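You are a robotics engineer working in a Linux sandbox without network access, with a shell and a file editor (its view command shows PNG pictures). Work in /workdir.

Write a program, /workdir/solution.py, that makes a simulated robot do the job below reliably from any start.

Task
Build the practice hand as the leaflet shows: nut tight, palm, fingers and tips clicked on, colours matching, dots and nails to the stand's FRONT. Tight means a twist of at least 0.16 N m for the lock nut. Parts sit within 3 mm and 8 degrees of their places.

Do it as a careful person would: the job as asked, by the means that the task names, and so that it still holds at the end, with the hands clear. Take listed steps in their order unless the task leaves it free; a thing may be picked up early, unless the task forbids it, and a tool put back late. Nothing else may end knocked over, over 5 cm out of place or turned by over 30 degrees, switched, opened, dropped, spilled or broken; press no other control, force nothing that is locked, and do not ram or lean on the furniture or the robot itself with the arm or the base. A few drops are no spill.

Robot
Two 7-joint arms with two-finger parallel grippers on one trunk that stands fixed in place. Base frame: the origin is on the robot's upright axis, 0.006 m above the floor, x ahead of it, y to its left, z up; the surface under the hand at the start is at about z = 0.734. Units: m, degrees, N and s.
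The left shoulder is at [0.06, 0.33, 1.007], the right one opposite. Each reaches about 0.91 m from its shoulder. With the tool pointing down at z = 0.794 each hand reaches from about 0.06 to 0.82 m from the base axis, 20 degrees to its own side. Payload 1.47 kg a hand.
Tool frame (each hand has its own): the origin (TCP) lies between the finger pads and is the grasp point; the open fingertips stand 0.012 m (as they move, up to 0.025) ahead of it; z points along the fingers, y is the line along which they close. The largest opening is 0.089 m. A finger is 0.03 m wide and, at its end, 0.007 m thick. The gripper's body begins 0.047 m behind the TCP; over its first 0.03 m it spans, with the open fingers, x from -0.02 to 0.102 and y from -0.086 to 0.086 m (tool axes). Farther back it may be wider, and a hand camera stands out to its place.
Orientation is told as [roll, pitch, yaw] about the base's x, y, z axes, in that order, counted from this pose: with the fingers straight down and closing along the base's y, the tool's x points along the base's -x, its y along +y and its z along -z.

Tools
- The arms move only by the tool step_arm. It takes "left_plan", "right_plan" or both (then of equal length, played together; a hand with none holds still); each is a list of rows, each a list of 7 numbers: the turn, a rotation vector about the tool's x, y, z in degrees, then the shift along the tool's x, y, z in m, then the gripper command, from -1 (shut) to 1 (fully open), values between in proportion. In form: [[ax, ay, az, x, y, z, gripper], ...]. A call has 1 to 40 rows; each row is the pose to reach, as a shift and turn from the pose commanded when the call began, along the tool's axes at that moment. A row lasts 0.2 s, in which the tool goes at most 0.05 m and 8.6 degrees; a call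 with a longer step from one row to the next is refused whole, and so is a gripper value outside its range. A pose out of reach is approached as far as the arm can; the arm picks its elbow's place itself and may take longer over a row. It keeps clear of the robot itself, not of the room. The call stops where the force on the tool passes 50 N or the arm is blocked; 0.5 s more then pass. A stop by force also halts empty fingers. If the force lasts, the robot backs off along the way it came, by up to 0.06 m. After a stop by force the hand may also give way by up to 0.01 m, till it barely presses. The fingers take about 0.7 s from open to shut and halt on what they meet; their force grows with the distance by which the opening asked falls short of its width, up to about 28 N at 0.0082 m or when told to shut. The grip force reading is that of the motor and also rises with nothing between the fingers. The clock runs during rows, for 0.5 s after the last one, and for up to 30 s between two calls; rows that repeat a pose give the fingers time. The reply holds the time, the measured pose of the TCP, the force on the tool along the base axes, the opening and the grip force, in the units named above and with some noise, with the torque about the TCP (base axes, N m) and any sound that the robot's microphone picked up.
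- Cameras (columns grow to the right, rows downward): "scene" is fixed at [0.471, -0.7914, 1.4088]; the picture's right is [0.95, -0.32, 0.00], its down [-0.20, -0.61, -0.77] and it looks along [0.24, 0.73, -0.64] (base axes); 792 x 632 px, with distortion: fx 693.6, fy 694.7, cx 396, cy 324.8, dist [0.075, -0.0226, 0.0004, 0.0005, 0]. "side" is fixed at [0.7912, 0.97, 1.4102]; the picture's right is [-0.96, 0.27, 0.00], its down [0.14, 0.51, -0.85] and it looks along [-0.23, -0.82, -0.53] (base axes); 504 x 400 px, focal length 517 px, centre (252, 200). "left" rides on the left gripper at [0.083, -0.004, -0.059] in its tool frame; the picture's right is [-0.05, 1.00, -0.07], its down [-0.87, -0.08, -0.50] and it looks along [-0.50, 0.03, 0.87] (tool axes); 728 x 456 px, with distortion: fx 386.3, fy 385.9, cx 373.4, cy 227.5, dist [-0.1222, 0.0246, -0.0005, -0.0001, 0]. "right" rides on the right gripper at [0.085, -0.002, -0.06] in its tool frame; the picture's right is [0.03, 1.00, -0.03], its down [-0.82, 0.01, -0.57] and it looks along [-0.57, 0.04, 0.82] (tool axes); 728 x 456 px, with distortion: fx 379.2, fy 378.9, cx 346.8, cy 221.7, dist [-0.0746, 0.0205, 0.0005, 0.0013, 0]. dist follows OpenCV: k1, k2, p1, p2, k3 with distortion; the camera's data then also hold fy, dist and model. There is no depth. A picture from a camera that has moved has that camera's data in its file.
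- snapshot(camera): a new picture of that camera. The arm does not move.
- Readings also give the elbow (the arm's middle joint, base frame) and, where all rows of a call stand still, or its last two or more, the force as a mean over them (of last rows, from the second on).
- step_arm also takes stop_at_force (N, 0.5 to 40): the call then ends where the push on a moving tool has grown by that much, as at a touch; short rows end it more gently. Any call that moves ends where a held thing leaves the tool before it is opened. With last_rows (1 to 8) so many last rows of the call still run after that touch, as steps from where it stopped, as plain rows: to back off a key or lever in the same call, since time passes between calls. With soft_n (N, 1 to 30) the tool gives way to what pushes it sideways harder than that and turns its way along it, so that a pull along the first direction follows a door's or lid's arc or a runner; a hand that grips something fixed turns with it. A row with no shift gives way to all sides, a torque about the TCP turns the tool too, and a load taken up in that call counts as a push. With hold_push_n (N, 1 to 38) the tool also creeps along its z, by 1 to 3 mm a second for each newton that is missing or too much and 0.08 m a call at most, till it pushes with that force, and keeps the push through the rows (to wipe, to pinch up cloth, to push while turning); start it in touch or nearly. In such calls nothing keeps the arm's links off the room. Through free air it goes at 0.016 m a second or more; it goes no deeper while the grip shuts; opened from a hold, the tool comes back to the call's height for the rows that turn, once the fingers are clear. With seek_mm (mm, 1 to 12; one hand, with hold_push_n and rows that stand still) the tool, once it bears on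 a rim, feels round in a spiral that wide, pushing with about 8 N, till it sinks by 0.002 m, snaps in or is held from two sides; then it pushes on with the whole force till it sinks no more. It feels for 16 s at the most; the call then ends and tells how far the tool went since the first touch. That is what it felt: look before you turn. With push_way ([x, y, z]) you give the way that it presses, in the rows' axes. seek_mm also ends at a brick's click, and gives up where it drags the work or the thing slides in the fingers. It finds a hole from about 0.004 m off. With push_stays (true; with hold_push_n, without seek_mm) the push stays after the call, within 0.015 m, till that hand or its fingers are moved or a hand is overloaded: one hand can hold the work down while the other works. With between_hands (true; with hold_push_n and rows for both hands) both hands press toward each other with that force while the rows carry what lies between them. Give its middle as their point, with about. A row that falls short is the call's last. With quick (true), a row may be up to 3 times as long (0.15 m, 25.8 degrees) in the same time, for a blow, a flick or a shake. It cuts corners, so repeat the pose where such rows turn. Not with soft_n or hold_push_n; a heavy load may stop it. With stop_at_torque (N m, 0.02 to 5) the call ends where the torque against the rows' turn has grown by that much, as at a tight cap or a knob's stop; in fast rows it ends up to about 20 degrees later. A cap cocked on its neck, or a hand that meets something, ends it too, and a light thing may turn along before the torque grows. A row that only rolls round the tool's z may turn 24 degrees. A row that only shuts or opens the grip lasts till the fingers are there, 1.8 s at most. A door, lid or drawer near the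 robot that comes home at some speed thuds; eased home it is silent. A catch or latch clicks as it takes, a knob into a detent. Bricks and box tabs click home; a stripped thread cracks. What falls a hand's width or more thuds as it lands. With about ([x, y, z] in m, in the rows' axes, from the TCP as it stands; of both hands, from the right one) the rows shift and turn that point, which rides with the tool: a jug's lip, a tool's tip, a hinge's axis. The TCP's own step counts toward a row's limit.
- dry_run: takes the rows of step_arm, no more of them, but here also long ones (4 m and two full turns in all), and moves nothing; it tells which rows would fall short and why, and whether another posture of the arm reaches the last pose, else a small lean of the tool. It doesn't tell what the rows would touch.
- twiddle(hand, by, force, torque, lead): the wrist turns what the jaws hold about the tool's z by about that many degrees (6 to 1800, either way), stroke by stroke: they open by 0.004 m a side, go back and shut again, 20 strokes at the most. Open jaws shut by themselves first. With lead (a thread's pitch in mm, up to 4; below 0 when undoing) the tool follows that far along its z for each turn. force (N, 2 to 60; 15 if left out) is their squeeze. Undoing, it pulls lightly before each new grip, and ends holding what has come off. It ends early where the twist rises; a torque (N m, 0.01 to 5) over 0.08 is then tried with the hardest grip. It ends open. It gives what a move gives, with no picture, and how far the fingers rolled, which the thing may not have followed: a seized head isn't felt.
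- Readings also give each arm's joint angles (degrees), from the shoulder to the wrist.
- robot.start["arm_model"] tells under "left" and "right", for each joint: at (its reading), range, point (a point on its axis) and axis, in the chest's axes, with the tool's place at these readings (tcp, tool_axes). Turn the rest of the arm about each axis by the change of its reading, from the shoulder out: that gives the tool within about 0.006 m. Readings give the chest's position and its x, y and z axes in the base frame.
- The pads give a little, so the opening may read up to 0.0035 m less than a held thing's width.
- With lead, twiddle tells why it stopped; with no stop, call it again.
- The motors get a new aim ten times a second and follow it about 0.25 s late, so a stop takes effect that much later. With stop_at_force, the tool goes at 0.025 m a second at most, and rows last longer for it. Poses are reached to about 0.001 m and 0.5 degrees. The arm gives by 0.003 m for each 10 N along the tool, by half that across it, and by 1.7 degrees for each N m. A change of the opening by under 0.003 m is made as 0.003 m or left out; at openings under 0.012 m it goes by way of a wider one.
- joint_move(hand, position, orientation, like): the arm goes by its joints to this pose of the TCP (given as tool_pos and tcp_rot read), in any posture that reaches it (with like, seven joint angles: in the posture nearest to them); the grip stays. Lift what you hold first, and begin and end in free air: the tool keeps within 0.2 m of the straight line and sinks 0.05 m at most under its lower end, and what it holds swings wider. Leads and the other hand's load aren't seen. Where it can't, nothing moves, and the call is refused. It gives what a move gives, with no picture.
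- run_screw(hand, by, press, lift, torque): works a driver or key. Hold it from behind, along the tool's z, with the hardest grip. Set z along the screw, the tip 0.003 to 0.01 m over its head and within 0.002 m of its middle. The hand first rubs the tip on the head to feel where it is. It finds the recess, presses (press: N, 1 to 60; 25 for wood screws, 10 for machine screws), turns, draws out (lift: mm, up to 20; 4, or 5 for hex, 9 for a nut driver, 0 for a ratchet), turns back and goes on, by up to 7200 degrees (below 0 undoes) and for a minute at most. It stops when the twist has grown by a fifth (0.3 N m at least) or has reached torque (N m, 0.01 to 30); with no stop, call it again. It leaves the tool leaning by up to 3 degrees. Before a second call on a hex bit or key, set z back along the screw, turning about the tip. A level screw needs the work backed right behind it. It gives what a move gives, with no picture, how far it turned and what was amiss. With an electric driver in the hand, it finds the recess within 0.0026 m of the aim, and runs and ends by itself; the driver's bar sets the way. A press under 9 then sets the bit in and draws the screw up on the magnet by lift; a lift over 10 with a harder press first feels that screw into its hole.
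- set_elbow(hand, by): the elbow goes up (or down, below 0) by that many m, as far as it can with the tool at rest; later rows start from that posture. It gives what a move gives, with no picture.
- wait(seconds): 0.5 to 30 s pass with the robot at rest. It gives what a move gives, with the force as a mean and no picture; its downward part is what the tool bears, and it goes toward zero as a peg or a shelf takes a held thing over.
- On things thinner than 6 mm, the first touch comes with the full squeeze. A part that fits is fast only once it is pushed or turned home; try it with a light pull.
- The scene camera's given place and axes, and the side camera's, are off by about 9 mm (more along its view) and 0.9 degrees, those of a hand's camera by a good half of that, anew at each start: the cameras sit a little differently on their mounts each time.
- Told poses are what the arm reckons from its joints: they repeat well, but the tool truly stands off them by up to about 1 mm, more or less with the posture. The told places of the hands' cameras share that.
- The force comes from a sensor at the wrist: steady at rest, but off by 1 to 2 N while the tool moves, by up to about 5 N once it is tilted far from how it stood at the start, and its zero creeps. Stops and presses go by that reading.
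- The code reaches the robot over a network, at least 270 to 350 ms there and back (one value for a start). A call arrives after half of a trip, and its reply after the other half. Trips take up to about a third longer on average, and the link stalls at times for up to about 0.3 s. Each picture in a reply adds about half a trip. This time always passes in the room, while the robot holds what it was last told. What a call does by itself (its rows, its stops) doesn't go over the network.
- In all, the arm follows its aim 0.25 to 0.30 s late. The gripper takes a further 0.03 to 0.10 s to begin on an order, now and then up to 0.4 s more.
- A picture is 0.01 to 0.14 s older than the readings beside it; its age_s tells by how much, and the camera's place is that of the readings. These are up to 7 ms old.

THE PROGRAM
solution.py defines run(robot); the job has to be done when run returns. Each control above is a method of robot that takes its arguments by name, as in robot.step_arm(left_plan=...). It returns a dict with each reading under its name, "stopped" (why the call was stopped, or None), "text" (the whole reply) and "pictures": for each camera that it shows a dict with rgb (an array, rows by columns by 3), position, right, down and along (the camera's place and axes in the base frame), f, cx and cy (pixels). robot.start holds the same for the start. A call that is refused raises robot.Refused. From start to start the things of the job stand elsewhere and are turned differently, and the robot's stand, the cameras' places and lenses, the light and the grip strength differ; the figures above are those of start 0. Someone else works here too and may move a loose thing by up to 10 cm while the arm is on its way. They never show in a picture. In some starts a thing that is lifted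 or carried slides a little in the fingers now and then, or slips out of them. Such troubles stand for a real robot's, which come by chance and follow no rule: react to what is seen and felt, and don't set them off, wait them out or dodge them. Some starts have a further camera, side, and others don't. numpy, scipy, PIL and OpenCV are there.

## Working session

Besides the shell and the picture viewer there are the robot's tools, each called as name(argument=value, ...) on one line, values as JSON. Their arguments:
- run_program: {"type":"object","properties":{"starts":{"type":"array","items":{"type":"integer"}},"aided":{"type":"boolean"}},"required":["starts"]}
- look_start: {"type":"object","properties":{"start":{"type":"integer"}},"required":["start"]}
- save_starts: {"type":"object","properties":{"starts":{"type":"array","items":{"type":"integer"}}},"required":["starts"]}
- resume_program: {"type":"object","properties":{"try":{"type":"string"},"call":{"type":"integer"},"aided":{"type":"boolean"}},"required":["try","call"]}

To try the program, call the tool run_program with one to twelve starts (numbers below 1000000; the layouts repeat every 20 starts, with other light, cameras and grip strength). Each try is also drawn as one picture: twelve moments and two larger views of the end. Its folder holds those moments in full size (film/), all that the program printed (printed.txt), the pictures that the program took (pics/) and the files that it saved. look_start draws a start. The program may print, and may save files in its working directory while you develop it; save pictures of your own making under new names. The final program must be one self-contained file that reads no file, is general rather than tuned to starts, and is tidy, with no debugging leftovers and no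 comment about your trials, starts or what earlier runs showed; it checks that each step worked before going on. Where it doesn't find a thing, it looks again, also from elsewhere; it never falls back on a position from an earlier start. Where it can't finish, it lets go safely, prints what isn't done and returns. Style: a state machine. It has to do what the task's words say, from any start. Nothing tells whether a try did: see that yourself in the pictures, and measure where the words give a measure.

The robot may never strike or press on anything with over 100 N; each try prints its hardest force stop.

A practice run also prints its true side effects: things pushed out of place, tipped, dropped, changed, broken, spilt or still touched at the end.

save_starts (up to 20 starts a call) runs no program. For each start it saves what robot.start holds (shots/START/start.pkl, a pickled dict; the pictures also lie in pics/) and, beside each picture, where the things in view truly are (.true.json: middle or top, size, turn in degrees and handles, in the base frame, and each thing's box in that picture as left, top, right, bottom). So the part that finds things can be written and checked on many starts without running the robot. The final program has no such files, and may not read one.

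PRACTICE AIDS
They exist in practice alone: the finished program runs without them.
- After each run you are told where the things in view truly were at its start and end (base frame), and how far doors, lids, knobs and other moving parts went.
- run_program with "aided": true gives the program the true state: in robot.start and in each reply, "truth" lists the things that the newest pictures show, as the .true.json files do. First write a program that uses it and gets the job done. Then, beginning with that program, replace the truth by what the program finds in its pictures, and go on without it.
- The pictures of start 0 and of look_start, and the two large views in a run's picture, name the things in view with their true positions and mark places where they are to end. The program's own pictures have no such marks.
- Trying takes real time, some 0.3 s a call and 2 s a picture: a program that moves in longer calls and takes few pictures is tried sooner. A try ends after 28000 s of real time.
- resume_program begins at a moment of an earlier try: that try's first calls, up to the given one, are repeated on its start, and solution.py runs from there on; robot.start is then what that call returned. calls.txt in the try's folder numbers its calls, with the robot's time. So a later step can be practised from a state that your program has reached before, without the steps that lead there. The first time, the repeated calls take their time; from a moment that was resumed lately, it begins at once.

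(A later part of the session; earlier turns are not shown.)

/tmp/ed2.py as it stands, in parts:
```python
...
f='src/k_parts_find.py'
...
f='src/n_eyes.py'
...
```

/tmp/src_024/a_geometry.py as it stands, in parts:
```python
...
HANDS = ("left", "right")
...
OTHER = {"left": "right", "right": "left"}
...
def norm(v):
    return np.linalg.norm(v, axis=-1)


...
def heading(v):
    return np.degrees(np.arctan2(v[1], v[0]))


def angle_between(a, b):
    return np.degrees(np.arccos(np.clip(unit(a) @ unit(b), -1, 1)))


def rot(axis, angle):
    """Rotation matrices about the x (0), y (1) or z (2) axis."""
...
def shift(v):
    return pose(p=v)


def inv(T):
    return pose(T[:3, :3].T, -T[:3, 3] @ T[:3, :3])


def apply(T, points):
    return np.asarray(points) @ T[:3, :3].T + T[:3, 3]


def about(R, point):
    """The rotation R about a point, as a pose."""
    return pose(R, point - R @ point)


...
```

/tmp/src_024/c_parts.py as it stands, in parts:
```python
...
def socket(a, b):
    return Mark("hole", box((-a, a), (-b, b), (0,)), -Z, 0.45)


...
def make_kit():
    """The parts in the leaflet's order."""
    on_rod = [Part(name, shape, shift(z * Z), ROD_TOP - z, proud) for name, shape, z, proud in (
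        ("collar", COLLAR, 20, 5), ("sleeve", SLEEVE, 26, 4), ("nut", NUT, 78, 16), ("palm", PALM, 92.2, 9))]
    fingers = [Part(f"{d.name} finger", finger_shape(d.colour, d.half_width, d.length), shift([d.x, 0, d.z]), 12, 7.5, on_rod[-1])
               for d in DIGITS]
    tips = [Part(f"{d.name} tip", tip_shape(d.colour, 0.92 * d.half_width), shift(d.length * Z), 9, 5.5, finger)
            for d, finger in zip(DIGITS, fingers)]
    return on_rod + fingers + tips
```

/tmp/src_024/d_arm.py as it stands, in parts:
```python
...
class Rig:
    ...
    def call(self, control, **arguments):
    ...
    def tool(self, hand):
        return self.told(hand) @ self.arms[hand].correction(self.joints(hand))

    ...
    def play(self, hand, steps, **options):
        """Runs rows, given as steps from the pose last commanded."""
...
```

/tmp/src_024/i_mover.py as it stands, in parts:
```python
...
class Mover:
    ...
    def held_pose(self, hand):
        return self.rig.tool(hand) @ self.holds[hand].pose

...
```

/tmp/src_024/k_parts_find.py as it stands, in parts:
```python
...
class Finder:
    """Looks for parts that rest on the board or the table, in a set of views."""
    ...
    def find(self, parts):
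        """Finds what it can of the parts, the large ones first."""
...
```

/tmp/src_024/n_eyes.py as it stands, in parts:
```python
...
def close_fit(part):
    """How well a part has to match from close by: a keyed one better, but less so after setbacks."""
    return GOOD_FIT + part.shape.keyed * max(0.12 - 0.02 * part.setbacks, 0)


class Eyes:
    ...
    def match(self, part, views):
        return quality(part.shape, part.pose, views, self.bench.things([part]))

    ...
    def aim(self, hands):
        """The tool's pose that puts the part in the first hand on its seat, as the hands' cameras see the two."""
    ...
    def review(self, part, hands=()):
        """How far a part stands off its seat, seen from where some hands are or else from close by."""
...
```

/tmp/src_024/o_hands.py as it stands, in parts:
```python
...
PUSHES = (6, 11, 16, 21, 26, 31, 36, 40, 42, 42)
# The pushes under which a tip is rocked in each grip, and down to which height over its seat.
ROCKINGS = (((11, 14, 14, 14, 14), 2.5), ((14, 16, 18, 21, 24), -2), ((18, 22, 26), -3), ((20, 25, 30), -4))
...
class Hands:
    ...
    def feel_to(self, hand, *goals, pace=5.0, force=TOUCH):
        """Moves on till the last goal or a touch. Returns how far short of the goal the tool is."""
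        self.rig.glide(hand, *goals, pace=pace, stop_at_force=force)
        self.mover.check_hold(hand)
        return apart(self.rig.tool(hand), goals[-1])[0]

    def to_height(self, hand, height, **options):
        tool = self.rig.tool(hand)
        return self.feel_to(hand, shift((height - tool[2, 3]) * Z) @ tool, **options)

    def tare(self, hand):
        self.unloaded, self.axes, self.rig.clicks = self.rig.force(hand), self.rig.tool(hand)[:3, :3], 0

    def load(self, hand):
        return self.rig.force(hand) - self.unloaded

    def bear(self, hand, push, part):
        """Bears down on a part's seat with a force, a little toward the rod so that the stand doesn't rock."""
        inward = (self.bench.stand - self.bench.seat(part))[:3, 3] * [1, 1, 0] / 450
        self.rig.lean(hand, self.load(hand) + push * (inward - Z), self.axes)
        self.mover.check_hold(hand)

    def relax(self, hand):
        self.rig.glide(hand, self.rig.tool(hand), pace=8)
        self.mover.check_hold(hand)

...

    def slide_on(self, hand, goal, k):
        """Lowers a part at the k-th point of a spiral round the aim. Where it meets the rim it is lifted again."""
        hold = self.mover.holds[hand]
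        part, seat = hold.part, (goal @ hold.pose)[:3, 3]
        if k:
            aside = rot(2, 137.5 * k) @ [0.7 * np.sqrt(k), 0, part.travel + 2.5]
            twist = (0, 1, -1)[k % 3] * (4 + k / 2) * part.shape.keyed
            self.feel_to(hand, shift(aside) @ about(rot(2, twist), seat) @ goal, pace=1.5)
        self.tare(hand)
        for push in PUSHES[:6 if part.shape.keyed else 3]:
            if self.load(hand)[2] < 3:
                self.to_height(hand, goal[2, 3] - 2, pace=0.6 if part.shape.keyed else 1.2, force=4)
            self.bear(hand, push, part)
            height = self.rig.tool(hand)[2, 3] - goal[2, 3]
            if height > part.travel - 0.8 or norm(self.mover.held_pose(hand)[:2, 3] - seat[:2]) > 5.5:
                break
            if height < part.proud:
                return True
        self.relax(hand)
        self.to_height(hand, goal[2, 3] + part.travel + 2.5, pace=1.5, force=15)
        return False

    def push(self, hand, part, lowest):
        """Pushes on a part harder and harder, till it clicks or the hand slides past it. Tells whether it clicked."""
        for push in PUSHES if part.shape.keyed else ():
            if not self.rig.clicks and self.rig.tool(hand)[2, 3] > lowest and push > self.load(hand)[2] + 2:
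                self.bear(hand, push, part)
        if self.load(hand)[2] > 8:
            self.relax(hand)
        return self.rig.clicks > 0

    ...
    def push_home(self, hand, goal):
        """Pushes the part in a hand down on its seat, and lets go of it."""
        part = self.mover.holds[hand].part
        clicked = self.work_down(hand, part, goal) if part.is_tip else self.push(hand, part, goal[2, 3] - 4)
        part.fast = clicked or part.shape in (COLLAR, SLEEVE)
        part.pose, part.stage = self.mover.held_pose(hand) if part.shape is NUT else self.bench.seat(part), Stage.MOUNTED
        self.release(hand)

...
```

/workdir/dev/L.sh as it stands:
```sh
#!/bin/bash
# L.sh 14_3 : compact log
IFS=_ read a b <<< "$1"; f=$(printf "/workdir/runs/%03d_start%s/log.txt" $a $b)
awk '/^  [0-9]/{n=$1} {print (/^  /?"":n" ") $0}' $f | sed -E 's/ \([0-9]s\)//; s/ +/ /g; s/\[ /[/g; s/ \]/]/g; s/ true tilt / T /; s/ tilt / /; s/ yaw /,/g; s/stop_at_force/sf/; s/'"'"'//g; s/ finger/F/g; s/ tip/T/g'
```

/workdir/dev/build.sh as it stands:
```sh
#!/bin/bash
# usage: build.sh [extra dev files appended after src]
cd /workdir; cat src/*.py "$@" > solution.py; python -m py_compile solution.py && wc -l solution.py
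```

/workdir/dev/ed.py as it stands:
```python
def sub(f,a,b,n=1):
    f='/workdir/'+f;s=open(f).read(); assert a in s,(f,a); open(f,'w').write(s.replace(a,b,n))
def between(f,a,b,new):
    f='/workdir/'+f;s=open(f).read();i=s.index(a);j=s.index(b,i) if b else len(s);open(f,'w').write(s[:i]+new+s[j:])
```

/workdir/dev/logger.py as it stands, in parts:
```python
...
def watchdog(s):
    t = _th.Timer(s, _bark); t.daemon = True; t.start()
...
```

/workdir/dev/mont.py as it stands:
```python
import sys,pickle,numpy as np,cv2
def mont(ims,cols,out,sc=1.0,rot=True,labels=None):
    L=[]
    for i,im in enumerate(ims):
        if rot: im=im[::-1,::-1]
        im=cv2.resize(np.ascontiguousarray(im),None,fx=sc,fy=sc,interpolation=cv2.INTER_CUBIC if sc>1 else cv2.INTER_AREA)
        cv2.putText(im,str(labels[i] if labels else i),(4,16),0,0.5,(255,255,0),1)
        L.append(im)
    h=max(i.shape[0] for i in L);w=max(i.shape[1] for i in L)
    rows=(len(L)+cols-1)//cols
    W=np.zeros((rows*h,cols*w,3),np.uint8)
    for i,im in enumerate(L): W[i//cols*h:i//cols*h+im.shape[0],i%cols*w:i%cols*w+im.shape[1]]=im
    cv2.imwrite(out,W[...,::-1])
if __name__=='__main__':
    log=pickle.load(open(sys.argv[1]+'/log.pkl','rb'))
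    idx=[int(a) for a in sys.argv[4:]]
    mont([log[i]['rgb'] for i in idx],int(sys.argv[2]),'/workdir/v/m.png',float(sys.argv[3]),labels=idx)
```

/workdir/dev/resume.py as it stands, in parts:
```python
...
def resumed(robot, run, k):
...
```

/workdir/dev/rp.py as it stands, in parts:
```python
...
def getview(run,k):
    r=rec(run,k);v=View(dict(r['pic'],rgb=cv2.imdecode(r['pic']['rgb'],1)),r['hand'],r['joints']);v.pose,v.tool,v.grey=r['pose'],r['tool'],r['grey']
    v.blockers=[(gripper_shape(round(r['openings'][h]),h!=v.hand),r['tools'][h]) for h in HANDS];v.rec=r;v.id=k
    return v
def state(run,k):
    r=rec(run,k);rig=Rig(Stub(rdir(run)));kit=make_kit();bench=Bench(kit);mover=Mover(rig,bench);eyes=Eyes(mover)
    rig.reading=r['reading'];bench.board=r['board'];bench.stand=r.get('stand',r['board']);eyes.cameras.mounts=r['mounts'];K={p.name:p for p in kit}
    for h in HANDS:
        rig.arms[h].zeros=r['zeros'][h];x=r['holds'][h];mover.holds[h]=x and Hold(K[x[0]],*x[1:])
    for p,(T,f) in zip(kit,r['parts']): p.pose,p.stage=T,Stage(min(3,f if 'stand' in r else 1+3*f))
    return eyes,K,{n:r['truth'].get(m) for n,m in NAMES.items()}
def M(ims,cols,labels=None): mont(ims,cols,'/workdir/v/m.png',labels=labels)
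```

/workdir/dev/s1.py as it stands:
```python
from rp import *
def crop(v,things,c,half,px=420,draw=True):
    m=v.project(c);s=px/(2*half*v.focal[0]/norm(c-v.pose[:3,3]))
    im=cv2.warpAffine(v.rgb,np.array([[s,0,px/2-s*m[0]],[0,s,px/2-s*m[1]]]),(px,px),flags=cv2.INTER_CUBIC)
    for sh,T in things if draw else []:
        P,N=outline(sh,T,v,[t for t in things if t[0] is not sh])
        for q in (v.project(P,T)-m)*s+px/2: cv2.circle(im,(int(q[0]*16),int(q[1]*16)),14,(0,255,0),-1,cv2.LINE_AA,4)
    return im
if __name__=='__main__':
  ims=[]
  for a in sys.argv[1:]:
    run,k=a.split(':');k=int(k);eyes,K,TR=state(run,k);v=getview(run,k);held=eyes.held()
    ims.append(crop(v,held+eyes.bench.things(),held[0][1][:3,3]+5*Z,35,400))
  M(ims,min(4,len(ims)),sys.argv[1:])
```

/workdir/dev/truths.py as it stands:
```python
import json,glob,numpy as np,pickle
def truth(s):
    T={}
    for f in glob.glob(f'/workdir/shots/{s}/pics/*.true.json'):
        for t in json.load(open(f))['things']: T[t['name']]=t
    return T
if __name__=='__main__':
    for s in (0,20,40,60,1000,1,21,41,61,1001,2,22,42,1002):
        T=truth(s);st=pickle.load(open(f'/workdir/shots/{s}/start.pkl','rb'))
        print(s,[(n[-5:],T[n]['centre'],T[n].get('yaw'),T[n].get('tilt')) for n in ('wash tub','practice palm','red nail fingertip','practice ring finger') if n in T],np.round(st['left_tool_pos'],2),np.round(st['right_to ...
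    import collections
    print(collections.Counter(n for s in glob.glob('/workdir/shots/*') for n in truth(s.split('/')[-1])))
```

```bash
cd /workdir/dev && cat > y1.py <<'E'
import re,glob,sys
rows=[]
for d in sorted(glob.glob('/workdir/runs/02[0-9]_start*')):
    try: L=open(d+'/log.txt').read().splitlines()
    except: continue
    plan=None;last=None;part=None;tries=0;up=None
    for l in L:
        m=re.match(r'plan \(\d+s\) (.*?): (\w+) merit (\S+) th(\S+) ph(\S+) w(\S+).*seats=(\w+)\s*(.*)',l)
        if m:
            part=m[1];plan=(float(m[4]),float(m[5]));tries=0
            m2=re.match(r'(\w+) merit (\S+) th(\S+) ph(\S+)',m[8])
            if m2: plan=(float(m2[3]),float(m2[4]))
        m=re.match(r'confirm.*true tilt (\S+) yaw',l)
        if m: up=float(m[1])
        m=re.match(r'sight_held.*tilt (\S+) yaw (\S+) \| err (.*) true tilt (\S+) yaw (\S+)',l)
        if m: last=(float(m[2])-float(m[5])+90)%180-90
        if l.startswith('slide_on'):
            if tries==0: first=last
            tries+=1
        m=re.match(r'release (.*) clicks (\d+)',l)
        if m and sys.argv[1] in m[1]: rows.append((plan[1],plan[0],round(first),tries,int(m[2]),m[1][:3],up,d[-12:].replace('_start','_').split('/')[-1]))
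import itertools
for ph,g in itertools.groupby(sorted(rows),key=lambda r:r[0]):
    print('ph',ph,' '.join(f"{r[2]}{'' if r[3]==1 else '(%d)'%r[3]}{'' if r[4] else '!'}{'u' if r[6]<30 else ''}" for r in g))
E
python y1.py tip; python y1.py finger
```

```text
ph -180.0 6u -1u -1u -1u -1u 0u 0u 0u 0u 0u 0u 0u 0u 0u 1u 1u 2u -1u 0u 0u 0u 2u 0u 0u 0u 0u 1u 1u 0u 1u 0u 0u 1u -1u
ph -170.0 0!u -1u 1u -3(8)u 0u 1u -1(2)u 0u 0(9)u 1(9)u -2u -1u -1u -1u 0u 0u 0u
ph -160.0 -2u -1u 0u
ph -140.0 -1u 0u
ph -90.0 -1u 0u 0u -2u 0u 0u 0u 0u 1u
ph -60.0 2u
ph -50.0 0u 0u 1u
ph -10.0 1u
ph 0.0 1u -1u 0u 0u 0u 0u 1u 1u 3u 3u -3u 0u 3u 1u -2u 1u -1u 1u 1u 1u -2u
ph 10.0 -2u 0u 4u 0u 4u 2u 0u
ph 20.0 -2u
ph 40.0 0u
ph 90.0 2u 2u 1u 0u
ph 130.0 2uTraceback (most recent call last):
  File "/workdir/dev/y1.py", line 21, in <module>
    if m and sys.argv[1] in m[1]: rows.append((plan[1],plan[0],round(first),tries,int(m[2]),m[1][:3],up,d[-12:].replace('_start','_').split('/')[-1]))
                                               ~~~~^^^
TypeError: 'NoneType' object is not subscriptable
```

```bash
cd /workdir/dev && grep -h "^plan\|^release" ../runs/024_start212/log.txt | tail -14 | cut -c1-200; ls -d ../runs/02*
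```

```text
plan (1s) ring tip: right merit 0.79 th94 ph67 w35.0 cost -0.4 to [587.  153.9 757.6] seats=False 
release ring tip
plan (14s) ring tip: left merit 0.48 th80 ph90 w16.3 cost 3.0 to [603.8 170.7 751.4] seats=False 
release ring tip
plan (1s) ring tip: left merit 0.56 th40 ph-180 w15.9 cost -0.2 to [682.7  90.8 981.2] seats=True 
release ring tip
plan (1s) ring tip: left merit 0.67 th15 ph-180 w15.9 cost 1.3 to [682.7  90.8 981.2] seats=True 
release ring tip clicks 1 off [ 0.  -1.2 -1.1]
plan (11s) little tip: right merit 0.91 th95 ph0 w14.5 cost -1.1 to [579.  158.8 757.4] seats=False 
release little tip
plan (3s) little tip: left merit 0.90 th90 ph0 w14.5 cost 3.6 to [583.9   7.5 751.5] seats=False 
release little tip
plan (2s) little tip: left merit 0.34 th10 ph-140 w15.4 cost 1.5 to [680.  113.7 966.2] seats=True 
release little tip clicks 1 off [-0.1  0.3  1.1]
../runs/020_start16
../runs/021_start16
../runs/022_start101
../runs/022_start104
../runs/022_start106
../runs/022_start107
../runs/022_start115
../runs/022_start116
../runs/022_start118
../runs/022_start119
../runs/023_start206
../runs/023_start208
../runs/023_start215
../runs/023_start219
../runs/024_start200
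../runs/024_start202
../runs/024_start203
../runs/024_start204
../runs/024_start205
../runs/024_start209
../runs/024_start210
../runs/024_start211
../runs/024_start212
../runs/024_start213
../runs/024_start214
../runs/024_start217
```

```bash
cd /workdir/dev && grep -h "^plan.*thumb tip\|^release thumb tip" ../runs/024_start212/log.txt ../runs/024_start205/log.txt | cut -c1-200; grep -h "^release.*tip clicks" ../runs/02[2-4]*/log.txt | wc -l;  grep -h "^release.*tip clicks 0" ../runs/02[2-4]*/log.txt; tail -3 ../runs/024_start212/log.txt | cut -c1-200
```

```text
plan (3s) thumb tip: right merit 0.49 th-40 ph-90 w19.3 cost 2.2 to [603.8 170.7 751.7] seats=False 
release thumb tip
plan (1s) thumb tip: right merit 0.55 th50 ph-10 w18.9 cost 1.1 to [691.3  17.7 916.2] seats=True 
release thumb tip clicks 0 off [-0.4  0.8 -6.9]
plan (12s) thumb tip: right merit 0.89 th80 ph90 w19.3 cost 3.4 to [713.8  -8.3 753.7] seats=False 
release thumb tip
plan (1s) thumb tip: right merit 0.71 th60 ph-10 w18.9 cost 1.5 to [692.9  67.8 918.1] seats=True 
plan (1s) thumb tip: right merit 0.71 th60 ph-10 w18.9 cost 1.5 to [692.9  67.8 918.1] seats=True 
release thumb tip clicks 0 off [-1.5  0.4 -5.4]
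101
release thumb tip clicks 0 off [-1.5  0.4 -5.4]
release thumb tip clicks 0 off [-0.4  0.8 -6.9]
  1628 t3093 joint r [ 526.9 -278.2 1078.1] F [-0.5  0.4 -0.5] Tz0.01 w21.1  
  1629 t3095 joint r [ 488.8 -348.  1076.1] F [-0.4 -0.1 -0.1] Tz0.01 w21.1  
  1630 t3097 joint r [ 459.7 -396.4 1097.8] F [-0.3  0.1 -0.8] Tz-0.01 w21.1  
```

```bash
cd /workdir/dev && sed -i 's/02\[0-9\]_start/0[2-9][2-9]_start/' y1.py && sed -i "s/if m and sys.argv/if m and plan and sys.argv/" y1.py && python y1.py tip
```

```text
ph -180.0 1(4)u -6(2)u -1u 0u 0u 0u 0u 0u 0(3)u 1u 1u 1u 1u -1u 0u 0(2)u 1u -1u 0u 1u 2(8)u 5u 5(3)u 1u
ph -170.0 -3u -3u -2u -2u -1u -7(4)u -4u 0u 1u -3u
ph -160.0 -2u
ph -140.0 1u 2u -2u -1(2)u 0u 0u
ph -130.0 -1u
ph -50.0 0u 3u
ph -40.0 1u
ph -20.0 2u 5(6)u 4u
ph -10.0 2u 0u 3u 0u 1u 1u 6u 6(2)!u 7(6)u 6(9)!u
ph 0.0 1u -2u 0u 1u 0u 1u 0u 0u 2u 2u 0u 0u 0u 0u -1u -1u 1u -5u -1u -1(2)u 0u 0u
ph 10.0 -1u 0u 0u 0u -3u 0u 2u 0u
ph 20.0 -3u 1u 2u
ph 30.0 -3u -3u
ph 40.0 -2u -1u -1u 0u
ph 50.0 -2u
ph 130.0 2 2 2u
```

```bash
cd /workdir/dev && cat > y2.py <<'E'
import re,glob,sys,collections
out=collections.defaultdict(list)
for d in sorted(glob.glob('/workdir/runs/0[2-9][2-9]_start*')):
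    L=open(d+'/log.txt').read().splitlines();seq=[];last=0
    for l in L:
        m=re.match(r'sight_held.*tilt (\S+) yaw (\S+) \| err \[(.*)\] true tilt (\S+) yaw (\S+)',l)
        if m: last=(float(m[2])-float(m[5])+90)%180-90; ez=float(m[3].split()[2])
        if l.startswith('aim'): seq=[]
        m=re.match(r'bear (\d+) .*off \[(.*)\]',l)
        if m: seq.append(round(float(m[2].split()[2]),1))
        m=re.match(r'slide_on (.*) k(\d+) (\w+)',l)
        if m:
            if sys.argv[1] in m[1]: out[m[3],len(seq)].append((d[-3:],m[1][:3],int(m[2]),round(last),seq))
            seq=[]
for k in sorted(out):
    print(k,len(out[k]))
    if k[1]>int(sys.argv[2]):
        for x in out[k]: print('   ',*x)
E
python y2.py tip 2; python y2.py finger 2; python y2.py palm 1
```

```text
('False', 0) 64
('True', 0) 101
('False', 0) 48
('True', 0) 105
('False', 0) 65
('True', 0) 24
```

```bash
cd /workdir/dev && sed -i "s/r'bear (\\\\d+) /r'bear \\\\(\\\\d+s\\\\) (\\\\d+) /; s/r'slide_on (.\*) k/r'slide_on \\\\(\\\\d+s\\\\) (.*) k/" y2.py && python y2.py tip 2; python y2.py finger 2; python y2.py palm 2
```

```text
('False', 1) 56
('False', 6) 8
    116 rin 0 -7 [7.4, 6.7, 6.6, 6.7, 6.6, 6.3]
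    116 rin 0 -7 [7.6, 6.3, 6.1, 6.1, 6.0, 5.9]
    116 rin 1 -7 [6.9, 6.4, 6.3, 6.3, 6.3, 6.0]
    205 thu 0 6 [7.6, 6.8, 6.5, 6.4, 6.4, 5.7]
    205 thu 2 6 [7.7, 7.0, 6.8, 6.8, 6.7, 6.5]
    212 rin 0 -6 [7.6, 6.5, 6.0, 5.8, 5.7, 5.5]
    217 thu 0 7 [7.1, 6.4, 6.4, 6.3, 6.3, 6.1]
    217 thu 0 7 [7.9, 7.1, 6.8, 6.8, 6.8, 6.8]
('True', 1) 2
('True', 2) 25
('True', 3) 46
    101 thu 0 -1 [7.5, 6.8, 5.2]
    101 mid 0 2 [7.6, 6.9, 5.1]
    106 rin 0 0 [6.5, 6.3, 4.4]
    107 thu 0 2 [7.0, 5.6, 3.8]
    107 ind 0 0 [7.4, 5.7, 4.5]
    107 mid 0 -1 [7.1, 5.9, 4.4]
    107 rin 0 -4 [6.6, 6.3, 4.6]
    107 lit 0 -3 [7.8, 6.2, 5.1]
    115 ind 0 1 [7.1, 6.7, 4.5]
    115 rin 0 0 [7.4, 6.7, 5.2]
    115 lit 0 0 [7.0, 6.6, 5.2]
    116 ind 0 -2 [7.0, 6.5, 4.9]
    116 mid 0 -3 [6.6, 6.2, 5.4]
    116 rin 2 -7 [6.9, 6.0, 5.0]
    118 rin 0 1 [6.9, 5.9, 5.0]
    206 ind 4 5 [7.6, 6.5, 5.2]
    206 lit 0 -1 [7.4, 6.4, 4.0]
    208 mid 0 0 [7.4, 6.5, 5.5]
    215 mid 0 1 [7.2, 5.8, 4.4]
    215 rin 0 2 [6.5, 5.7, 4.3]
    215 lit 0 0 [7.8, 7.1, 5.4]
    219 ind 0 0 [6.5, 6.1, 4.5]
    219 mid 0 0 [7.1, 6.6, 5.2]
    219 rin 1 5 [7.0, 6.6, 4.9]
    202 thu 0 0 [7.4, 6.6, 4.9]
    202 ind 0 0 [6.5, 5.8, 4.8]
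    203 thu 0 0 [6.3, 5.7, 4.4]
    203 lit 0 -1 [7.5, 7.0, 5.0]
    204 thu 0 0 [7.3, 6.8, 5.4]
    204 rin 0 -1 [7.2, 6.7, 5.2]
    209 thu 0 0 [6.9, 5.5, 4.3]
    209 mid 0 -1 [7.3, 6.8, 5.4]
    209 rin 0 -3 [6.7, 6.2, 5.3]
    209 lit 0 0 [7.0, 6.3, 5.5]
    210 ind 0 -1 [7.0, 6.5, 4.9]
    210 rin 0 -1 [7.1, 6.4, 4.9]
    211 thu 0 -1 [7.4, 6.8, 5.2]
    211 mid 0 3 [6.7, 6.3, 4.8]
    211 lit 0 1 [7.3, 6.6, 5.1]
    212 ind 0 -3 [6.5, 5.7, 3.7]
    213 thu 0 1 [7.2, 5.5, 4.1]
    213 ind 0 -3 [7.4, 6.3, 5.3]
    213 rin 0 0 [6.9, 6.5, 5.3]
    214 lit 0 1 [7.2, 5.7, 5.3]
    217 thu 4 7 [7.6, 6.8, 5.3]
    217 mid 0 1 [6.6, 6.3, 5.0]
('True', 4) 24
    101 ind 0 1 [8.0, 7.0, 5.6, 4.6]
    101 rin 0 0 [7.6, 6.1, 5.8, 4.2]
    106 thu 0 2 [7.3, 7.0, 6.8, 5.2]
    106 mid 0 2 [6.9, 6.2, 6.0, 4.2]
    106 lit 0 0 [7.7, 6.8, 6.5, 5.1]
    115 thu 2 0 [8.1, 7.7, 6.1, 5.4]
    118 ind 0 0 [7.5, 6.7, 6.6, 4.4]
    118 mid 0 1 [7.6, 7.0, 5.6, 4.9]
    118 lit 0 1 [7.2, 6.5, 6.0, 4.7]
    206 mid 0 -2 [7.2, 6.6, 6.1, 4.8]
    208 thu 0 6 [7.5, 6.7, 6.3, 4.8]
    208 ind 0 1 [7.3, 6.8, 5.6, 4.9]
    215 thu 0 0 [6.0, 5.9, 5.7, 4.1]
    215 ind 0 0 [7.8, 7.0, 6.0, 1.2]
    219 lit 0 5 [7.0, 6.4, 6.0, 4.1]
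    202 mid 0 0 [7.2, 6.5, 6.1, 4.6]
    203 ind 0 -1 [6.9, 6.4, 6.3, 4.2]
    204 mid 0 -3 [7.3, 6.3, 5.9, 5.3]
    209 ind 0 1 [7.4, 6.8, 6.6, 4.8]
    210 mid 0 0 [7.5, 6.6, 6.3, 4.8]
    211 rin 0 -2 [7.1, 6.2, 5.9, 4.2]
    212 lit 0 2 [7.4, 6.9, 5.5, 4.6]
    213 mid 0 1 [7.8, 7.2, 6.3, 5.3]
    214 ind 0 -2 [7.4, 6.9, 6.5, 4.4]
('True', 5) 1
    203 mid 1 0 [8.2, 7.3, 6.8, 6.8, 4.9]
('True', 6) 3
    116 thu 0 4 [7.5, 6.6, 6.1, 6.2, 5.9, 1.5]
    212 thu 0 6 [7.0, 6.5, 6.4, 6.5, 6.4, 5.6]
    212 rin 0 -6 [7.6, 6.5, 6.1, 6.1, 6.0, 1.8]
('False', 1) 45
('False', 6) 3
    210 ind 5 -1 [9.4, 9.5, 9.4, 9.4, 9.2, 9.1]
    210 ind 11 0 [9.5, 9.5, 9.5, 9.4, 9.4, 9.3]
    210 mid 5 0 [9.5, 9.6, 9.6, 9.4, 9.1, 8.7]
('True', 1) 101
('True', 3) 1
    211 lit 0 4 [9.1, 9.1, -0.1]
('True', 4) 2
    204 lit 6 -5 [9.6, 9.5, 9.4, -0.3]
    211 rin 0 4 [8.7, 8.8, 8.7, -0.5]
('True', 5) 1
    210 thu 0 6 [9.5, 9.5, 9.4, 9.2, -1.2]
('False', 1) 42
('False', 6) 23
    106 pal 0 0 [13.8, 13.8, 13.8, 13.8, 13.8, 13.7]
    106 pal 2 0 [12.8, 12.7, 12.7, 12.7, 12.7, 12.7]
    106 pal 4 0 [13.9, 14.0, 13.8, 13.9, 13.9, 13.9]
    106 pal 0 0 [13.7, 13.8, 13.8, 13.8, 13.7, 13.7]
    106 pal 2 0 [12.9, 12.9, 12.9, 12.9, 12.9, 12.9]
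    106 pal 4 0 [14.4, 14.2, 14.2, 14.3, 14.3, 14.3]
    106 pal 5 0 [12.9, 12.7, 12.8, 12.8, 12.8, 12.7]
    106 pal 7 0 [14.1, 14.1, 14.1, 14.0, 14.1, 14.0]
    106 pal 15 0 [13.4, 13.4, 13.4, 13.3, 13.4, 13.4]
    106 pal 0 0 [13.9, 14.0, 13.9, 13.8, 13.8, 13.6]
    106 pal 2 0 [13.7, 13.7, 13.6, 13.6, 13.6, 13.6]
    106 pal 5 0 [13.4, 13.5, 13.4, 13.2, 12.7, 12.9]
    106 pal 6 0 [13.9, 13.9, 14.0, 13.9, 14.0, 13.9]
    106 pal 0 -1 [13.4, 13.4, 13.5, 13.4, 13.4, 13.4]
    106 pal 1 -1 [13.9, 14.0, 13.9, 13.9, 13.9, 13.9]
    106 pal 2 -1 [12.7, 12.7, 12.7, 12.4, 12.7, 12.7]
    106 pal 3 -1 [13.4, 13.5, 13.6, 13.6, 13.6, 13.5]
    106 pal 5 -1 [12.5, 12.5, 12.5, 12.5, 12.4, 12.6]
    106 pal 8 -1 [12.4, 12.4, 12.5, 12.4, 12.6, 12.6]
    107 pal 0 0 [13.8, 13.9, 13.9, 13.8, 13.7, 13.8]
    107 pal 0 0 [14.0, 13.9, 13.9, 14.0, 13.8, 13.8]
    214 pal 4 0 [13.9, 13.9, 14.0, 13.9, 13.9, 13.9]
    214 pal 4 0 [13.5, 13.5, 13.4, 13.4, 13.5, 13.5]
('True', 1) 20
('True', 2) 2
('True', 5) 1
    106 pal 0 0 [14.1, 14.2, 14.1, 13.8, -1.3]
('True', 6) 1
    106 pal 0 0 [13.6, 13.6, 13.7, 13.4, 12.4, 4.8]
```

```bash
cd /workdir/dev && ./L.sh 24_210 | grep -n "indexF" | grep -v "slide_on" | cut -c1-170 | head -30; ./L.sh 24_210 | grep "slide_on indexF" | awk '{printf "%s %s %s %s %s; ", $4,$5,$7,$8,$9}'
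```

```text
561:496 inspect indexF [747.2 385.8 770.9] 0.2,18.7 | err [1.2 0.8 -0.1] T 0,20.0
562:496 plan indexF: left merit 1.06 th45 ph-180 w16.7 cost -2.6 to [687.4 16.2 925.5] seats=True 
563:496 pick indexF
568:501 confirm indexF q0.80 [746.9 385.8 770.9] 0.1,18.5 | err [0.9 0.8 -0.1] T 0,20.0
794:656 !! put_on [indexF] n656: the indexF doesnt go on
809:667 release indexF
821:680 inspect indexF [618.2 151.8 770.9] 0.2,-83.9 | err [1.2 0.8 -0.1] T 0,-85.0
822:680 plan indexF: right merit 1.11 th35 ph-90 w18.0 cost -3.5 to [686.9 15.5 925.5] seats=True 
823:680 pick indexF
833:690 confirm indexF q0.81 [617.6 151.6 770.9] 0.1,-83.6 | err [0.6 0.6 -0.1] T 0,-85.0
879:721 release indexF clicks 1 off [-0.9 -0.2 -0.]
885:725 on_seat indexF q0.75 [0.1 -1.8 0.] [-1.9 0. 0.2] SEAT [687. 16.8 953.] 0.0,-92.5 | err [1. 0.8 -0.] T 0,-93.0
k0 False [0. -0.2 14.4]; k0 False [0.1 0.7 15.]; k1 False [-0.8 1.1 14.6]; k2 False [0.9 -1.3 14.2]; k3 False [-0.9 1.3 13.7]; k4 False [-2. 0.1 14.8]; k5 False [0.5 -0.9 13.8]; k6 False [-1.4 1. 14.7]; k0 False [-0.3 0.7 14.4]; k1 False [-1.2 0.4 14.3]; k2 False [-1.6 -2.7 14.5]; k3 False [0.6 0.5 14.3]; k4 False [-0.7 -1. 14.3]; k5 False [-0.4 -1.3 14.2]; k6 False [-0.4 1.2 13.9]; k7 False [-0.1 -1.1 14.6]; k8 False [1.4 0.5 14.3]; k9 False [-1.6 0.8 14.2]; k10 False [1.3 -3. 14.5]; k11 False [0.3 1.9 14.]; k12 False [-1.9 -1.9 14.5]; k13 False [2.5 -0.6 14.5]; k14 False [-2. 3.8 13.5]; k15 False [-0.1 -1.7 14.4]; k0 True [-1.3 -0.4 3.5]; 
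```

```bash
cd /workdir/dev && ./L.sh 24_210 | awk '$1>=501 && $1<=656' | grep "sight_held\|track\|aim\|slide_on\|bear" | cut -c1-150 | sed 's/load.*off/off/' | awk '/bear/{printf "%s:%s,%s,%s ", $3,$5,$6,$7; next} /slide_on/{printf "%s |", $4; next} {print}'; ./L.sh 24_210 | grep "on_seat palm\|on_seat thumbF" | cut -c1-170
```

```text
506 sight_held q0.85 [746.4 384.6 812.] 2.6,18.9 | err [-0.6 0.6 1.] T 0,20.0 inhand [-20.4 -0.2 32.9]
512 sight_held q0.77 [688. 17.4 979.4] 0.6,-90.9 | err [1. 1.4 0.4] T 2,-92.0 inhand [-21.5 -0.3 32.8]
520 track s[0.77, 0.77, 0.77] [688.4 49.9] -92.5 true [688. 50.] -92.0
520 sight_held q0.65 [688. 15.2 972.1] 4.6,-92.1 | err [2. 0.2 0.1] T 3,-93.0 inhand [-19.5 -2. 35.2]
520 aim 2 [688.2 25.7 964.5] move [-1.5 2.2 -19.2] turn [4.2 2. -0.5]
523 track s[0.79, 0.79, 0.78] [688.4 49.9] -92.4 true [688. 50.] -92.0
523 sight_held q0.76 [687.8 15.9 968.] 0.3,-92.0 | err [1.8 0.9 -0.] T 3,-93.0 inhand [-19.3 -2.2 34.8]
523 aim 2 [687.7 26.3 963.5] move [-1. -0.2 -15.4] turn [-0.3 0.3 -0.3]
6:[0.1,-0.3,12.9] k0 |530 track s[0.79, 0.79, 0.79] [688.4 50.] -92.4 true [688. 50.] -92.0
530 sight_held q0.76 [686.9 15.6 966.5] 1.7,-94.0 | err [1.9 0.6 -0.5] T 3,-93.0 inhand [-19.1 -2.1 35.7]
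530 aim 2 [687.3 26. 964.3] move [0.1 0.6 -13.9] turn [1.6 -0.2 1.6]
6:[-0.,0.6,12.6] k0 |6:[-0.6,1.,12.6] k1 |6:[0.2,-1.7,12.5] k2 |6:[1.5,1.7,12.8] k3 |6:[-2.,-0.1,12.8] k4 |6:[2.,-0.6,9.4] 11:[1.9,-0.6,9.5] 16:[1.9,-0.6,9.4] 21:[1.8,-0.6,9.4] 26:[1.9,-0.5,9.2] 31:[1.9,-0.5,9.1] k5 |6:[-1.4,1.,12.5] k6 |571 sight_held q0.83 [685.1 18. 967.9] 5.7,-91.4 | err [1.1 2. 0.9] T 3,-91.0 inhand [-21.5 -0.1 32.7]
571 aim 1 [688.1 26.2 963.6] move [3.6 -4.2 -14.7] turn [-5.1 -2.6 -1.2]
6:[-0.2,0.4,12.3] k0 |6:[-0.9,0.6,12.2] k1 |6:[-0.7,-1.5,12.4] k2 |6:[0.8,0.5,12.4] k3 |6:[-0.7,-0.2,12.1] k4 |6:[0.9,-1.1,12.3] k5 |6:[-1.2,1.,12.3] k6 |6:[0.1,-1.3,12.3] k7 |6:[1.3,0.7,12.4] k8 |6:[-1.7,0.7,12.2] k9 |6:[1.6,-2.1,12.4] k10 |6:[0.,2.7,9.5] 11:[0.,2.8,9.5] 16:[0.,2.8,9.5] 21:[-0.1,2.9,9.4] 26:[-0.,3.1,9.4] 31:[0.1,3.1,9.3] k11 |6:[-1.7,-2.1,12.3] k12 |6:[2.5,-0.7,12.2] k13 |6:[-2.2,2.2,11.7] k14 |6:[0.1,-2.,12.3] k15 |385 on_seat palm q0.76 [-0.2 -0.5 -0.1] [0.3 0.2 0.1] SEAT [688.3 37.4 886.5] 0.0,-92.0 | err [1.3 0.4 -0.5] T 0,-91.0
482 on_seat thumbF q0.59 [-0. -1.3 0.4] [-1.9 -0.1 -2.1] SEAT [686.1 -10.3 899.] 0.0,-92.7 | err [1.1 0.7 -0.] T 0,-95.0
```

```bash
cd /workdir/dev && python - <<'E'
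from ed import *
between('src/o_hands.py','    def slide_on(','    def push(self','''    def slide_on(self, hand, goal, k):
        """Lowers a part at the k-th point of a spiral round the aim. Where it meets the rim it is lifted again."""
        hold = self.mover.holds[hand]
        part, seat = hold.part, (goal @ hold.pose)[:3, 3]
        if k:
            self.feel_to(hand, shift(rot(2, 137.5 * k) @ [0.7 * np.sqrt(k), 0, part.travel + 2.5]) @ goal, pace=1.5)
        self.tare(hand)
        for twist, push in COAXING if part.shape.keyed else COAXING[:3]:
            if twist:
                self.twist(hand, twist)
            if self.load(hand)[2] < 3:
                self.to_height(hand, goal[2, 3] - 2, pace=0.6 if part.shape.keyed else 1.2, force=4)
            self.bear(hand, push, part)
            height = self.rig.tool(hand)[2, 3] - goal[2, 3]
            if height > part.travel - 0.8 or norm(self.mover.held_pose(hand)[:2, 3] - seat[:2]) > 5.5:
                break
            if height < part.proud:
                return True
        self.relax(hand)
        self.to_height(hand, goal[2, 3] + part.travel + 2.5, pace=1.5, force=15)
        return False

''')
sub('src/o_hands.py','''    def relax(self, hand):''','''    def twist(self, hand, angle):
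        """Turns the part in a hand about its own axis, and keeps the push on it."""
        tool, self.axes = self.rig.tool(hand), rot(2, angle) @ self.axes
        self.rig.play(hand, [inv(tool) @ about(rot(2, angle), self.mover.held_pose(hand)[:3, 3]) @ tool])

    def relax(self, hand):''')
sub('src/o_hands.py','''# The pushes under which a tip''','''# The twists and pushes by which a part is coaxed on, once its peg is in the mouth of the socket.
COAXING = [(0, push) for push in PUSHES[:4]] + [(twist, 18) for twist in [4] * 2 + [-4] * 5 + [4] * 6]
# The pushes under which a tip''')
E
cat > e20.py <<'E'


def run(robot):
    watchdog(900); job, K = resumed(robot, RUN, CALL); H = job.hands; rig = H.rig
    h = next(h for h in HANDS if job.mover.holds[h]); p = job.mover.holds[h].part
    rig.call('wait', seconds=1)
    for tries in (1, 7):
        goal = job.eyes.aim([h, OTHER[h]]); H.feel_to(h, shift((p.travel + 3) * Z) @ goal, pace=2)
        if any(H.slide_on(h, goal, k) for k in range(tries)): break
    H.push_home(h, goal); print(p.name, p.fast)
    print(job.eyes.review(p, [h, OTHER[h]]))
E
cat > R.sh <<'E'
#!/bin/bash
# R.sh run call file : build a resume program
printf "\nRUN, CALL = '%s', %s\n" $1 $2 > /tmp/rc.py; cd /workdir; dev/build.sh dev/logger.py dev/resume.py /tmp/rc.py dev/$3
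E
chmod +x R.sh; ./R.sh 24_212 993 e20.py; sed -n 991,995p ../runs/024_start212/calls.txt | cut -c1-100
```

```text
2686 solution.py
991 1886.8 s step_arm
992 1887.1 s snapshot
993 1887.7 s snapshot
994 1890.7 s step_arm
995 1894.4 s step_arm
```

resume_program(try="024_start212", call=993, aided=true)

```text
start 212: the program ran to its end; ended at 1942 s after 33 calls; force stops 0; side effects: none; picture: runs/025_start212/film.png
truly, at the start (base frame, m): wrist collar middle [0.605, 0.253, 0.757], turned -102.0 degrees; wrist sleeve middle [0.69, -0.309, 0.776], turned 3.0 degrees; lock nut middle [0.615, 0.344, 0.756], turned 32.0 degrees; practice palm middle [0.73, -0.087, 0.767], turned 102.0 degrees; practice thumb middle [0.744, 0.34, 0.76], turned 84.0 degrees; practice index finger middle [0.694, 0.423, 0.777], turned -17.0 degrees; practice middle finger middle [0.723, 0.205, 0.758], turned 7.0 degrees; practice ring finger middle [0.704, 0.365, 0.779], turned 11.0 degrees; practice little finger middle [0.71, 0.294, 0.757], turned -51.0 degrees; red nail fingertip middle [0.663, -0.382, 0.751], turned -135.0 degrees; pink nail fingertip middle [0.592, -0.229, 0.758], turned 160.0 degrees; purple nail fingertip middle [0.547, -0.073, 0.75], turned 101.0 degrees; teal nail fingertip middle [0.817, -0.13, 0.757], turned 139.0 degrees; yellow nail fingertip middle [0.655, -0.115, 0.756], turned 60.0 degrees; practice hand stand middle [0.684, 0.079, 0.804], turned -84.0 degrees
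truly, at the end (base frame, m): wrist collar middle [0.683, 0.079, 0.777], turned -103.0 degrees; wrist sleeve middle [0.683, 0.079, 0.802], turned 37.0 degrees; lock nut middle [0.683, 0.079, 0.834], turned -98.0 degrees; practice palm middle [0.685, 0.065, 0.893], turned -83.0 degrees; practice thumb middle [0.691, 0.019, 0.905], turned -83.0 degrees; practice index finger middle [0.687, 0.045, 0.959], turned -85.0 degrees; practice middle finger middle [0.685, 0.068, 0.964], turned -83.0 degrees; practice ring finger middle [0.682, 0.091, 0.961], turned -84.0 degrees; practice little finger middle [0.679, 0.113, 0.953], turned -86.0 degrees; red nail fingertip middle [0.69, 0.019, 0.933], turned -86.0 degrees; pink nail fingertip middle [0.592, -0.229, 0.758], turned 160.0 degrees; purple nail fingertip middle [0.547, -0.073, 0.75], turned 101.0 degrees; teal nail fingertip middle [0.817, -0.13, 0.757], turned 139.0 degrees; yellow nail fingertip middle [0.655, -0.115, 0.756], turned 60.0 degrees; practice hand stand middle [0.683, 0.079, 0.804], turned -84.0 degrees; practice hand board middle [0.693, 0.08, 0.749], turned -84.0 degrees
thumb tip True
(np.float64(0.5650717173618058), np.float64(3.48039244139989))
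```

```bash
cd /workdir/dev && ./L.sh 25_212 | grep "bear\|slide\|release\|sight" | cut -c1-150
```

```text
996 sight_held q0.84 [690.8 17.7 944.3] 0.7,-83.7 | err [0.8 -0.3 1.3] T 1,-90.0 inhand [-16.4 -0.4 28.4]
999 bear 6 load [0.7 -0.9 6.2] turned [0. 0. -0.2] off [-0. 0.3 9.3]
1001 slide_on thumbT k0 False off [-0.2 0.3 11.5]
1003 sight_held q0.83 [690.5 19.7 944.3] 0.2,-83.4 | err [0.5 -1.3 1.3] T 0,-90.0 inhand [-16.6 -0.4 28.4]
1006 bear 6 load [0.6 -0.1 5.2] turned [0. 0. -0.1] off [0.1 0.6 9.3]
1008 slide_on thumbT k0 False off [0.7 0.5 11.5]
1011 bear 6 load [0.7 -0.5 5.9] turned [0.1 -0.4 -0.1] off [0.1 0.6 9.3]
1013 slide_on thumbT k1 False off [-0.6 2.1 11.3]
1016 bear 6 load [2.2 -0.1 4.7] turned [-0. -0.1 0.1] off [-0.3 -0.8 7.8]
1017 bear 11 load [1.9 -1.3 9.4] turned [-0.1 0.1 -0.] off [0.3 -1.4 6.7]
1018 bear 16 load [0.4 -2.8 15.5] turned [-0.3 0.3 0.1] off [0.4 -1.4 6.3]
1019 bear 21 load [0.3 -2.9 21.3] turned [0.1 0. -0.] off [0.4 -1.4 6.3]
1021 bear 18 load [0.7 -2.7 18.7] turned [0.1 -0.1 0.1] off [0.4 -1.4 -0.1] CLICK
1021 slide_on thumbT k2 True off [0.4 -1.4 -0.1]
1022 release thumbT clicks 1 off [0.3 -1.4 -0.]
```

```bash
cd /workdir/dev && sed -i 's/shift(d.length \* Z), 9, 5.5, finger)/shift(d.length * Z), 9, 5, finger)/' ../src/c_parts.py && ./L.sh 24_200 | grep "!!\|search\|survey" | cut -c1-200 | head -12; ./L.sh 24_200 | grep -A40 "slipped" | grep "snap\|slipped" | awk '{printf "%s %s; ",$1,$3}'; cat s3.py i1.py
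```

```text
72 survey (44s) board [696.2 14.5 741.9] -94.0 missing [ringF]
461 !! put_on [thumbF] n461: the thumbF slipped out of the jaws
472 search thumbF None
542 survey (25s) board [696.2 14.5 741.9] -94.0 missing [thumbF]
610 survey (24s) board [696.2 14.5 741.9] -94.0 missing [thumbF]
680 survey (25s) board [696.2 14.5 741.9] -94.0 missing [thumbF]
756 survey (25s) board [696.2 14.5 741.9] -94.0 missing [thumbF]
830 survey (26s) board [696.2 14.5 741.9] -94.0 missing [thumbF]
899 survey (25s) board [696.2 14.5 741.9] -94.0 missing [thumbF]
968 survey (25s) board [696.2 14.5 741.9] -94.0 missing [thumbF]
1038 survey (23s) board [696.2 14.5 741.9] -94.0 missing [thumbF]
1104 survey (23s) board [696.2 14.5 741.9] -94.0 missing [thumbF]
461 put_on; 466 right; 472 right; 481 left; 486 left; 490 left; 497 left; 501 left; from s1 import *
import re
def survey_ids(run,upto):
    return [k for k in ids(run) if k<=upto][-12:]
if __name__=='__main__':
    run,name,upto=sys.argv[1],sys.argv[2],int(sys.argv[3]);ks=survey_ids(run,upto)
    eyes,K,TR=state(run,ks[-1]);views=[getview(run,k) for k in ks];t=TR[name];c=np.array(t['centre'])*1e3;print(t,apply(inv(eyes.bench.board),c))
    vs=[v for v in views if v.inside(v.project(c),0)]
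    print([(v.id,v.project(c).round(),bool(v.shows(c[None],margin=3)[0]),round(norm(v.pose[:3,3]-c))) for v in vs])
    M([crop(v,[],c,40,260,False) for v in vs],5,[str(v.id) for v in vs])
    def po(self,shape,T,f=Finder.polish):
        r=f(self,shape,T);nm=[p.name for p in self.bench.parts if p.shape is shape][0]
        if norm(apply(T,shape.middle)-c)<40: print(' p',nm,apply(T,shape.middle).round(),round(heading(T[:3,0])),round(angle_between(T[:3,2],Z)),'->',round(r[0],2),apply(r[1],shape.middle).round(),round(heading(r[1][:3,0])),round(angle_between(r[1][:3,2],Z)))
        return r
    def pl(self,parts,f=Finder.places_for):
        r=f(self,parts);print('places',len(r),[p.round() for p in r if norm(p-c)<50]);return r
    Finder.polish,Finder.places_for=po,pl
    eyes.sweep=lambda o:views;eyes.bench.surveyed=True;eyes.survey(0)
    print([p.name for p in K.values() if p.pose is None])
from s1 import *
import re
def inspections(run):
    out=[];snaps=[]
    for l in open(rdir(run)+'/log.txt'):
        m=re.match(r'  (\d+) snap',l)
        if m: snaps.append(int(m.group(1)));continue
        if l.startswith('  ') or l.startswith('match'): continue
        m=re.match(r'inspect \(\d+s\) ([a-z ]+) \[',l) or re.match(r'!! locate \[([a-z ]+)\].*seemed',l)
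        if m and snaps: out.append((m.group(1),snaps[-4:]))
        snaps=[]
    return out
def redo(run,name,ks):
    eyes,K,TR=state(run,ks[-1]);views=[getview(run,k) for k in ks];p=K[name];T0=p.pose
    eyes.close_views=lambda *a,**k:views
    try: eyes.inspect(p)
    except Trouble as e: return eyes,p,None,views,TR[name],T0
    return eyes,p,p.pose,views,TR[name],T0
if __name__=='__main__':
  ims=[];lab=[]
  for run in sys.argv[1:]:
    for name,ks in inspections(run):
        if run=='14_3' and 800<ks[0]<1250: continue
        t=time.time();eyes,p,T,views,tr,T0=redo(run,name,ks)
        if T is None: print(run,ks,name,'none');continue
        ag=agreement(p.shape,T,views,eyes.bench.things([p]));c=([k for k in ag if k not in STRESS]+list(ag))[0]
        err=wrap(heading(T[:3,0])-tr['yaw'])
        print(run,ks,name,f"t{angle_between(T[:3,2],Z):.0f} e{err:.0f} q{eyes.match(p,views):.2f}",ag[c].round(),f'{time.time()-t:.1f}s', f"before {wrap(heading(T0[:3,0])-tr['yaw']):.0f}")
        if abs(err)>6 and p.shape.keyed: ims+=[show(p.shape,T,v,260) for v in views];lab+=[f'{run}:{k}' for k in ks]
  if ims: M(ims,6,lab)
```

```bash
cd /workdir/dev && cat data.py | head -30; cat > f1.py <<'E'
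from s1 import *
run,name=sys.argv[1:3];ks=[int(k) for k in sys.argv[3:]]
eyes,K,TR=state(run,ks[-1]);views=[getview(run,k) for k in ks];t=TR[name];c=np.array(t['centre'])*1e3;print(t,apply(inv(eyes.bench.stand),c))
def po(self,shape,T,f=Finder.polish):
    r=f(self,shape,T);nm=[p.name for p in self.bench.parts if p.shape is shape][0]
    if norm(apply(T,shape.middle)-c)<40: print(' p',nm,apply(T,shape.middle).round(),round(heading(T[:3,0])),round(angle_between(T[:3,2],Z)),'->',round(r[0],2),apply(r[1],shape.middle).round(),round(heading(r[1][:3,0])),round(angle_between(r[1][:3,2],Z)))
    return r
def pl(self,parts,f=Finder.places_for):
    r=f(self,parts);print('places',len(r),[p.round() for p in r]);return r
Finder.polish,Finder.places_for=po,pl
p=K[name];p.pose=None;F=Finder(eyes.bench,views,close_fit(p));F.find([p]);print(p.pose)
M([crop(v,[(p.shape,p.pose)] if p.pose is not None else [],c,70,420) for v in views],2,[str(v.id) for v in views])
E
./build.sh; timeout 200 python f1.py 24_200 "thumb finger" 466 472
```

```text
import sys,pickle,time,glob,os
for f in sorted(glob.glob('/workdir/src/*.py')): exec(compile(open(f).read(),f,'exec'))
from mont import mont
from truths import truth
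np.set_printoptions(precision=2,suppress=True,linewidth=170)
class Replay:
    class Refused(Exception): pass
    def __init__(s,n): s.start=pickle.load(open(f'/workdir/shots/{n}/start.pkl','rb'))
    def snapshot(s,camera): return {'pictures':{camera:s.p}}
RUNS=sorted(glob.glob('/workdir/runs/00[67]_*'),key=lambda r:int(r.split('start')[1]))
def load(run):
    n=int(run.split('start')[1]);r=Replay(n);rig=Rig(r);cams=Cameras(rig);views=[];T=truth(n)
    for p in pickle.load(open(run+'/log.pkl','rb'))[1:]:
        r.p=p;rig.reading=p['read'];views.append(cams.snap(p['cam']))
        for t in p['truth'] or []: T[t['name']]=t
    return n,cams,views,T
def ready(run):
    n,cams,views,T=load(run);cams.mounts,z,_=pickle.load(open(f'/workdir/dev/cal{n}.pkl','rb'))
    for h in HANDS: cams.rig.arms[h].zeros=z[h]
    for v in views: cams.place(v)
    return n,cams,views,T
SH={'wrist collar':COLLAR,'wrist sleeve':SLEEVE,'lock nut':NUT,'practice palm':PALM}
for d in DIGITS:
    SH['practice thumb' if d.name=='thumb' else f'practice {d.name} finger']=finger_shape(d.colour,d.half_width,d.length)
    SH[f'{d.colour} nail fingertip']=tip_shape(d.colour,.92*d.half_width)
def tpose(t):
    R=rot(2,t['yaw'])@rot(0,t['tilt']);return pose(R,np.array(t['centre'])*1e3-R@SH[t['name']].middle)
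def show(sh,T,v,px=200,others=(),pad=10):
    P,N=outline(sh,T,v,others);u=v.project(sh.corners,T);m=(u.min(0)+u.max(0))/2;s=px/((u.max(0)-u.min(0)).max()+pad)
    im=cv2.warpAffine(v.rgb,np.array([[s,0,px/2-s*m[0]],[0,s,px/2-s*m[1]]]),(px,px),flags=cv2.INTER_CUBIC)
2560 solution.py
{'name': 'practice thumb', 'centre': [0.653, 0.011, 0.772], 'size': [0.021, 0.02, 0.039], 'yaw': 161.0, 'tilt': 94, 'foot_top_z': [0.756, 0.788]} [  7.42 -41.85  30.14]
places 5 [array([711., 304., 742.]), array([559.,  70., 734.]), array([520.,  93., 734.]), array([561., 100., 734.]), array([528.,  60., 734.])]
None
```

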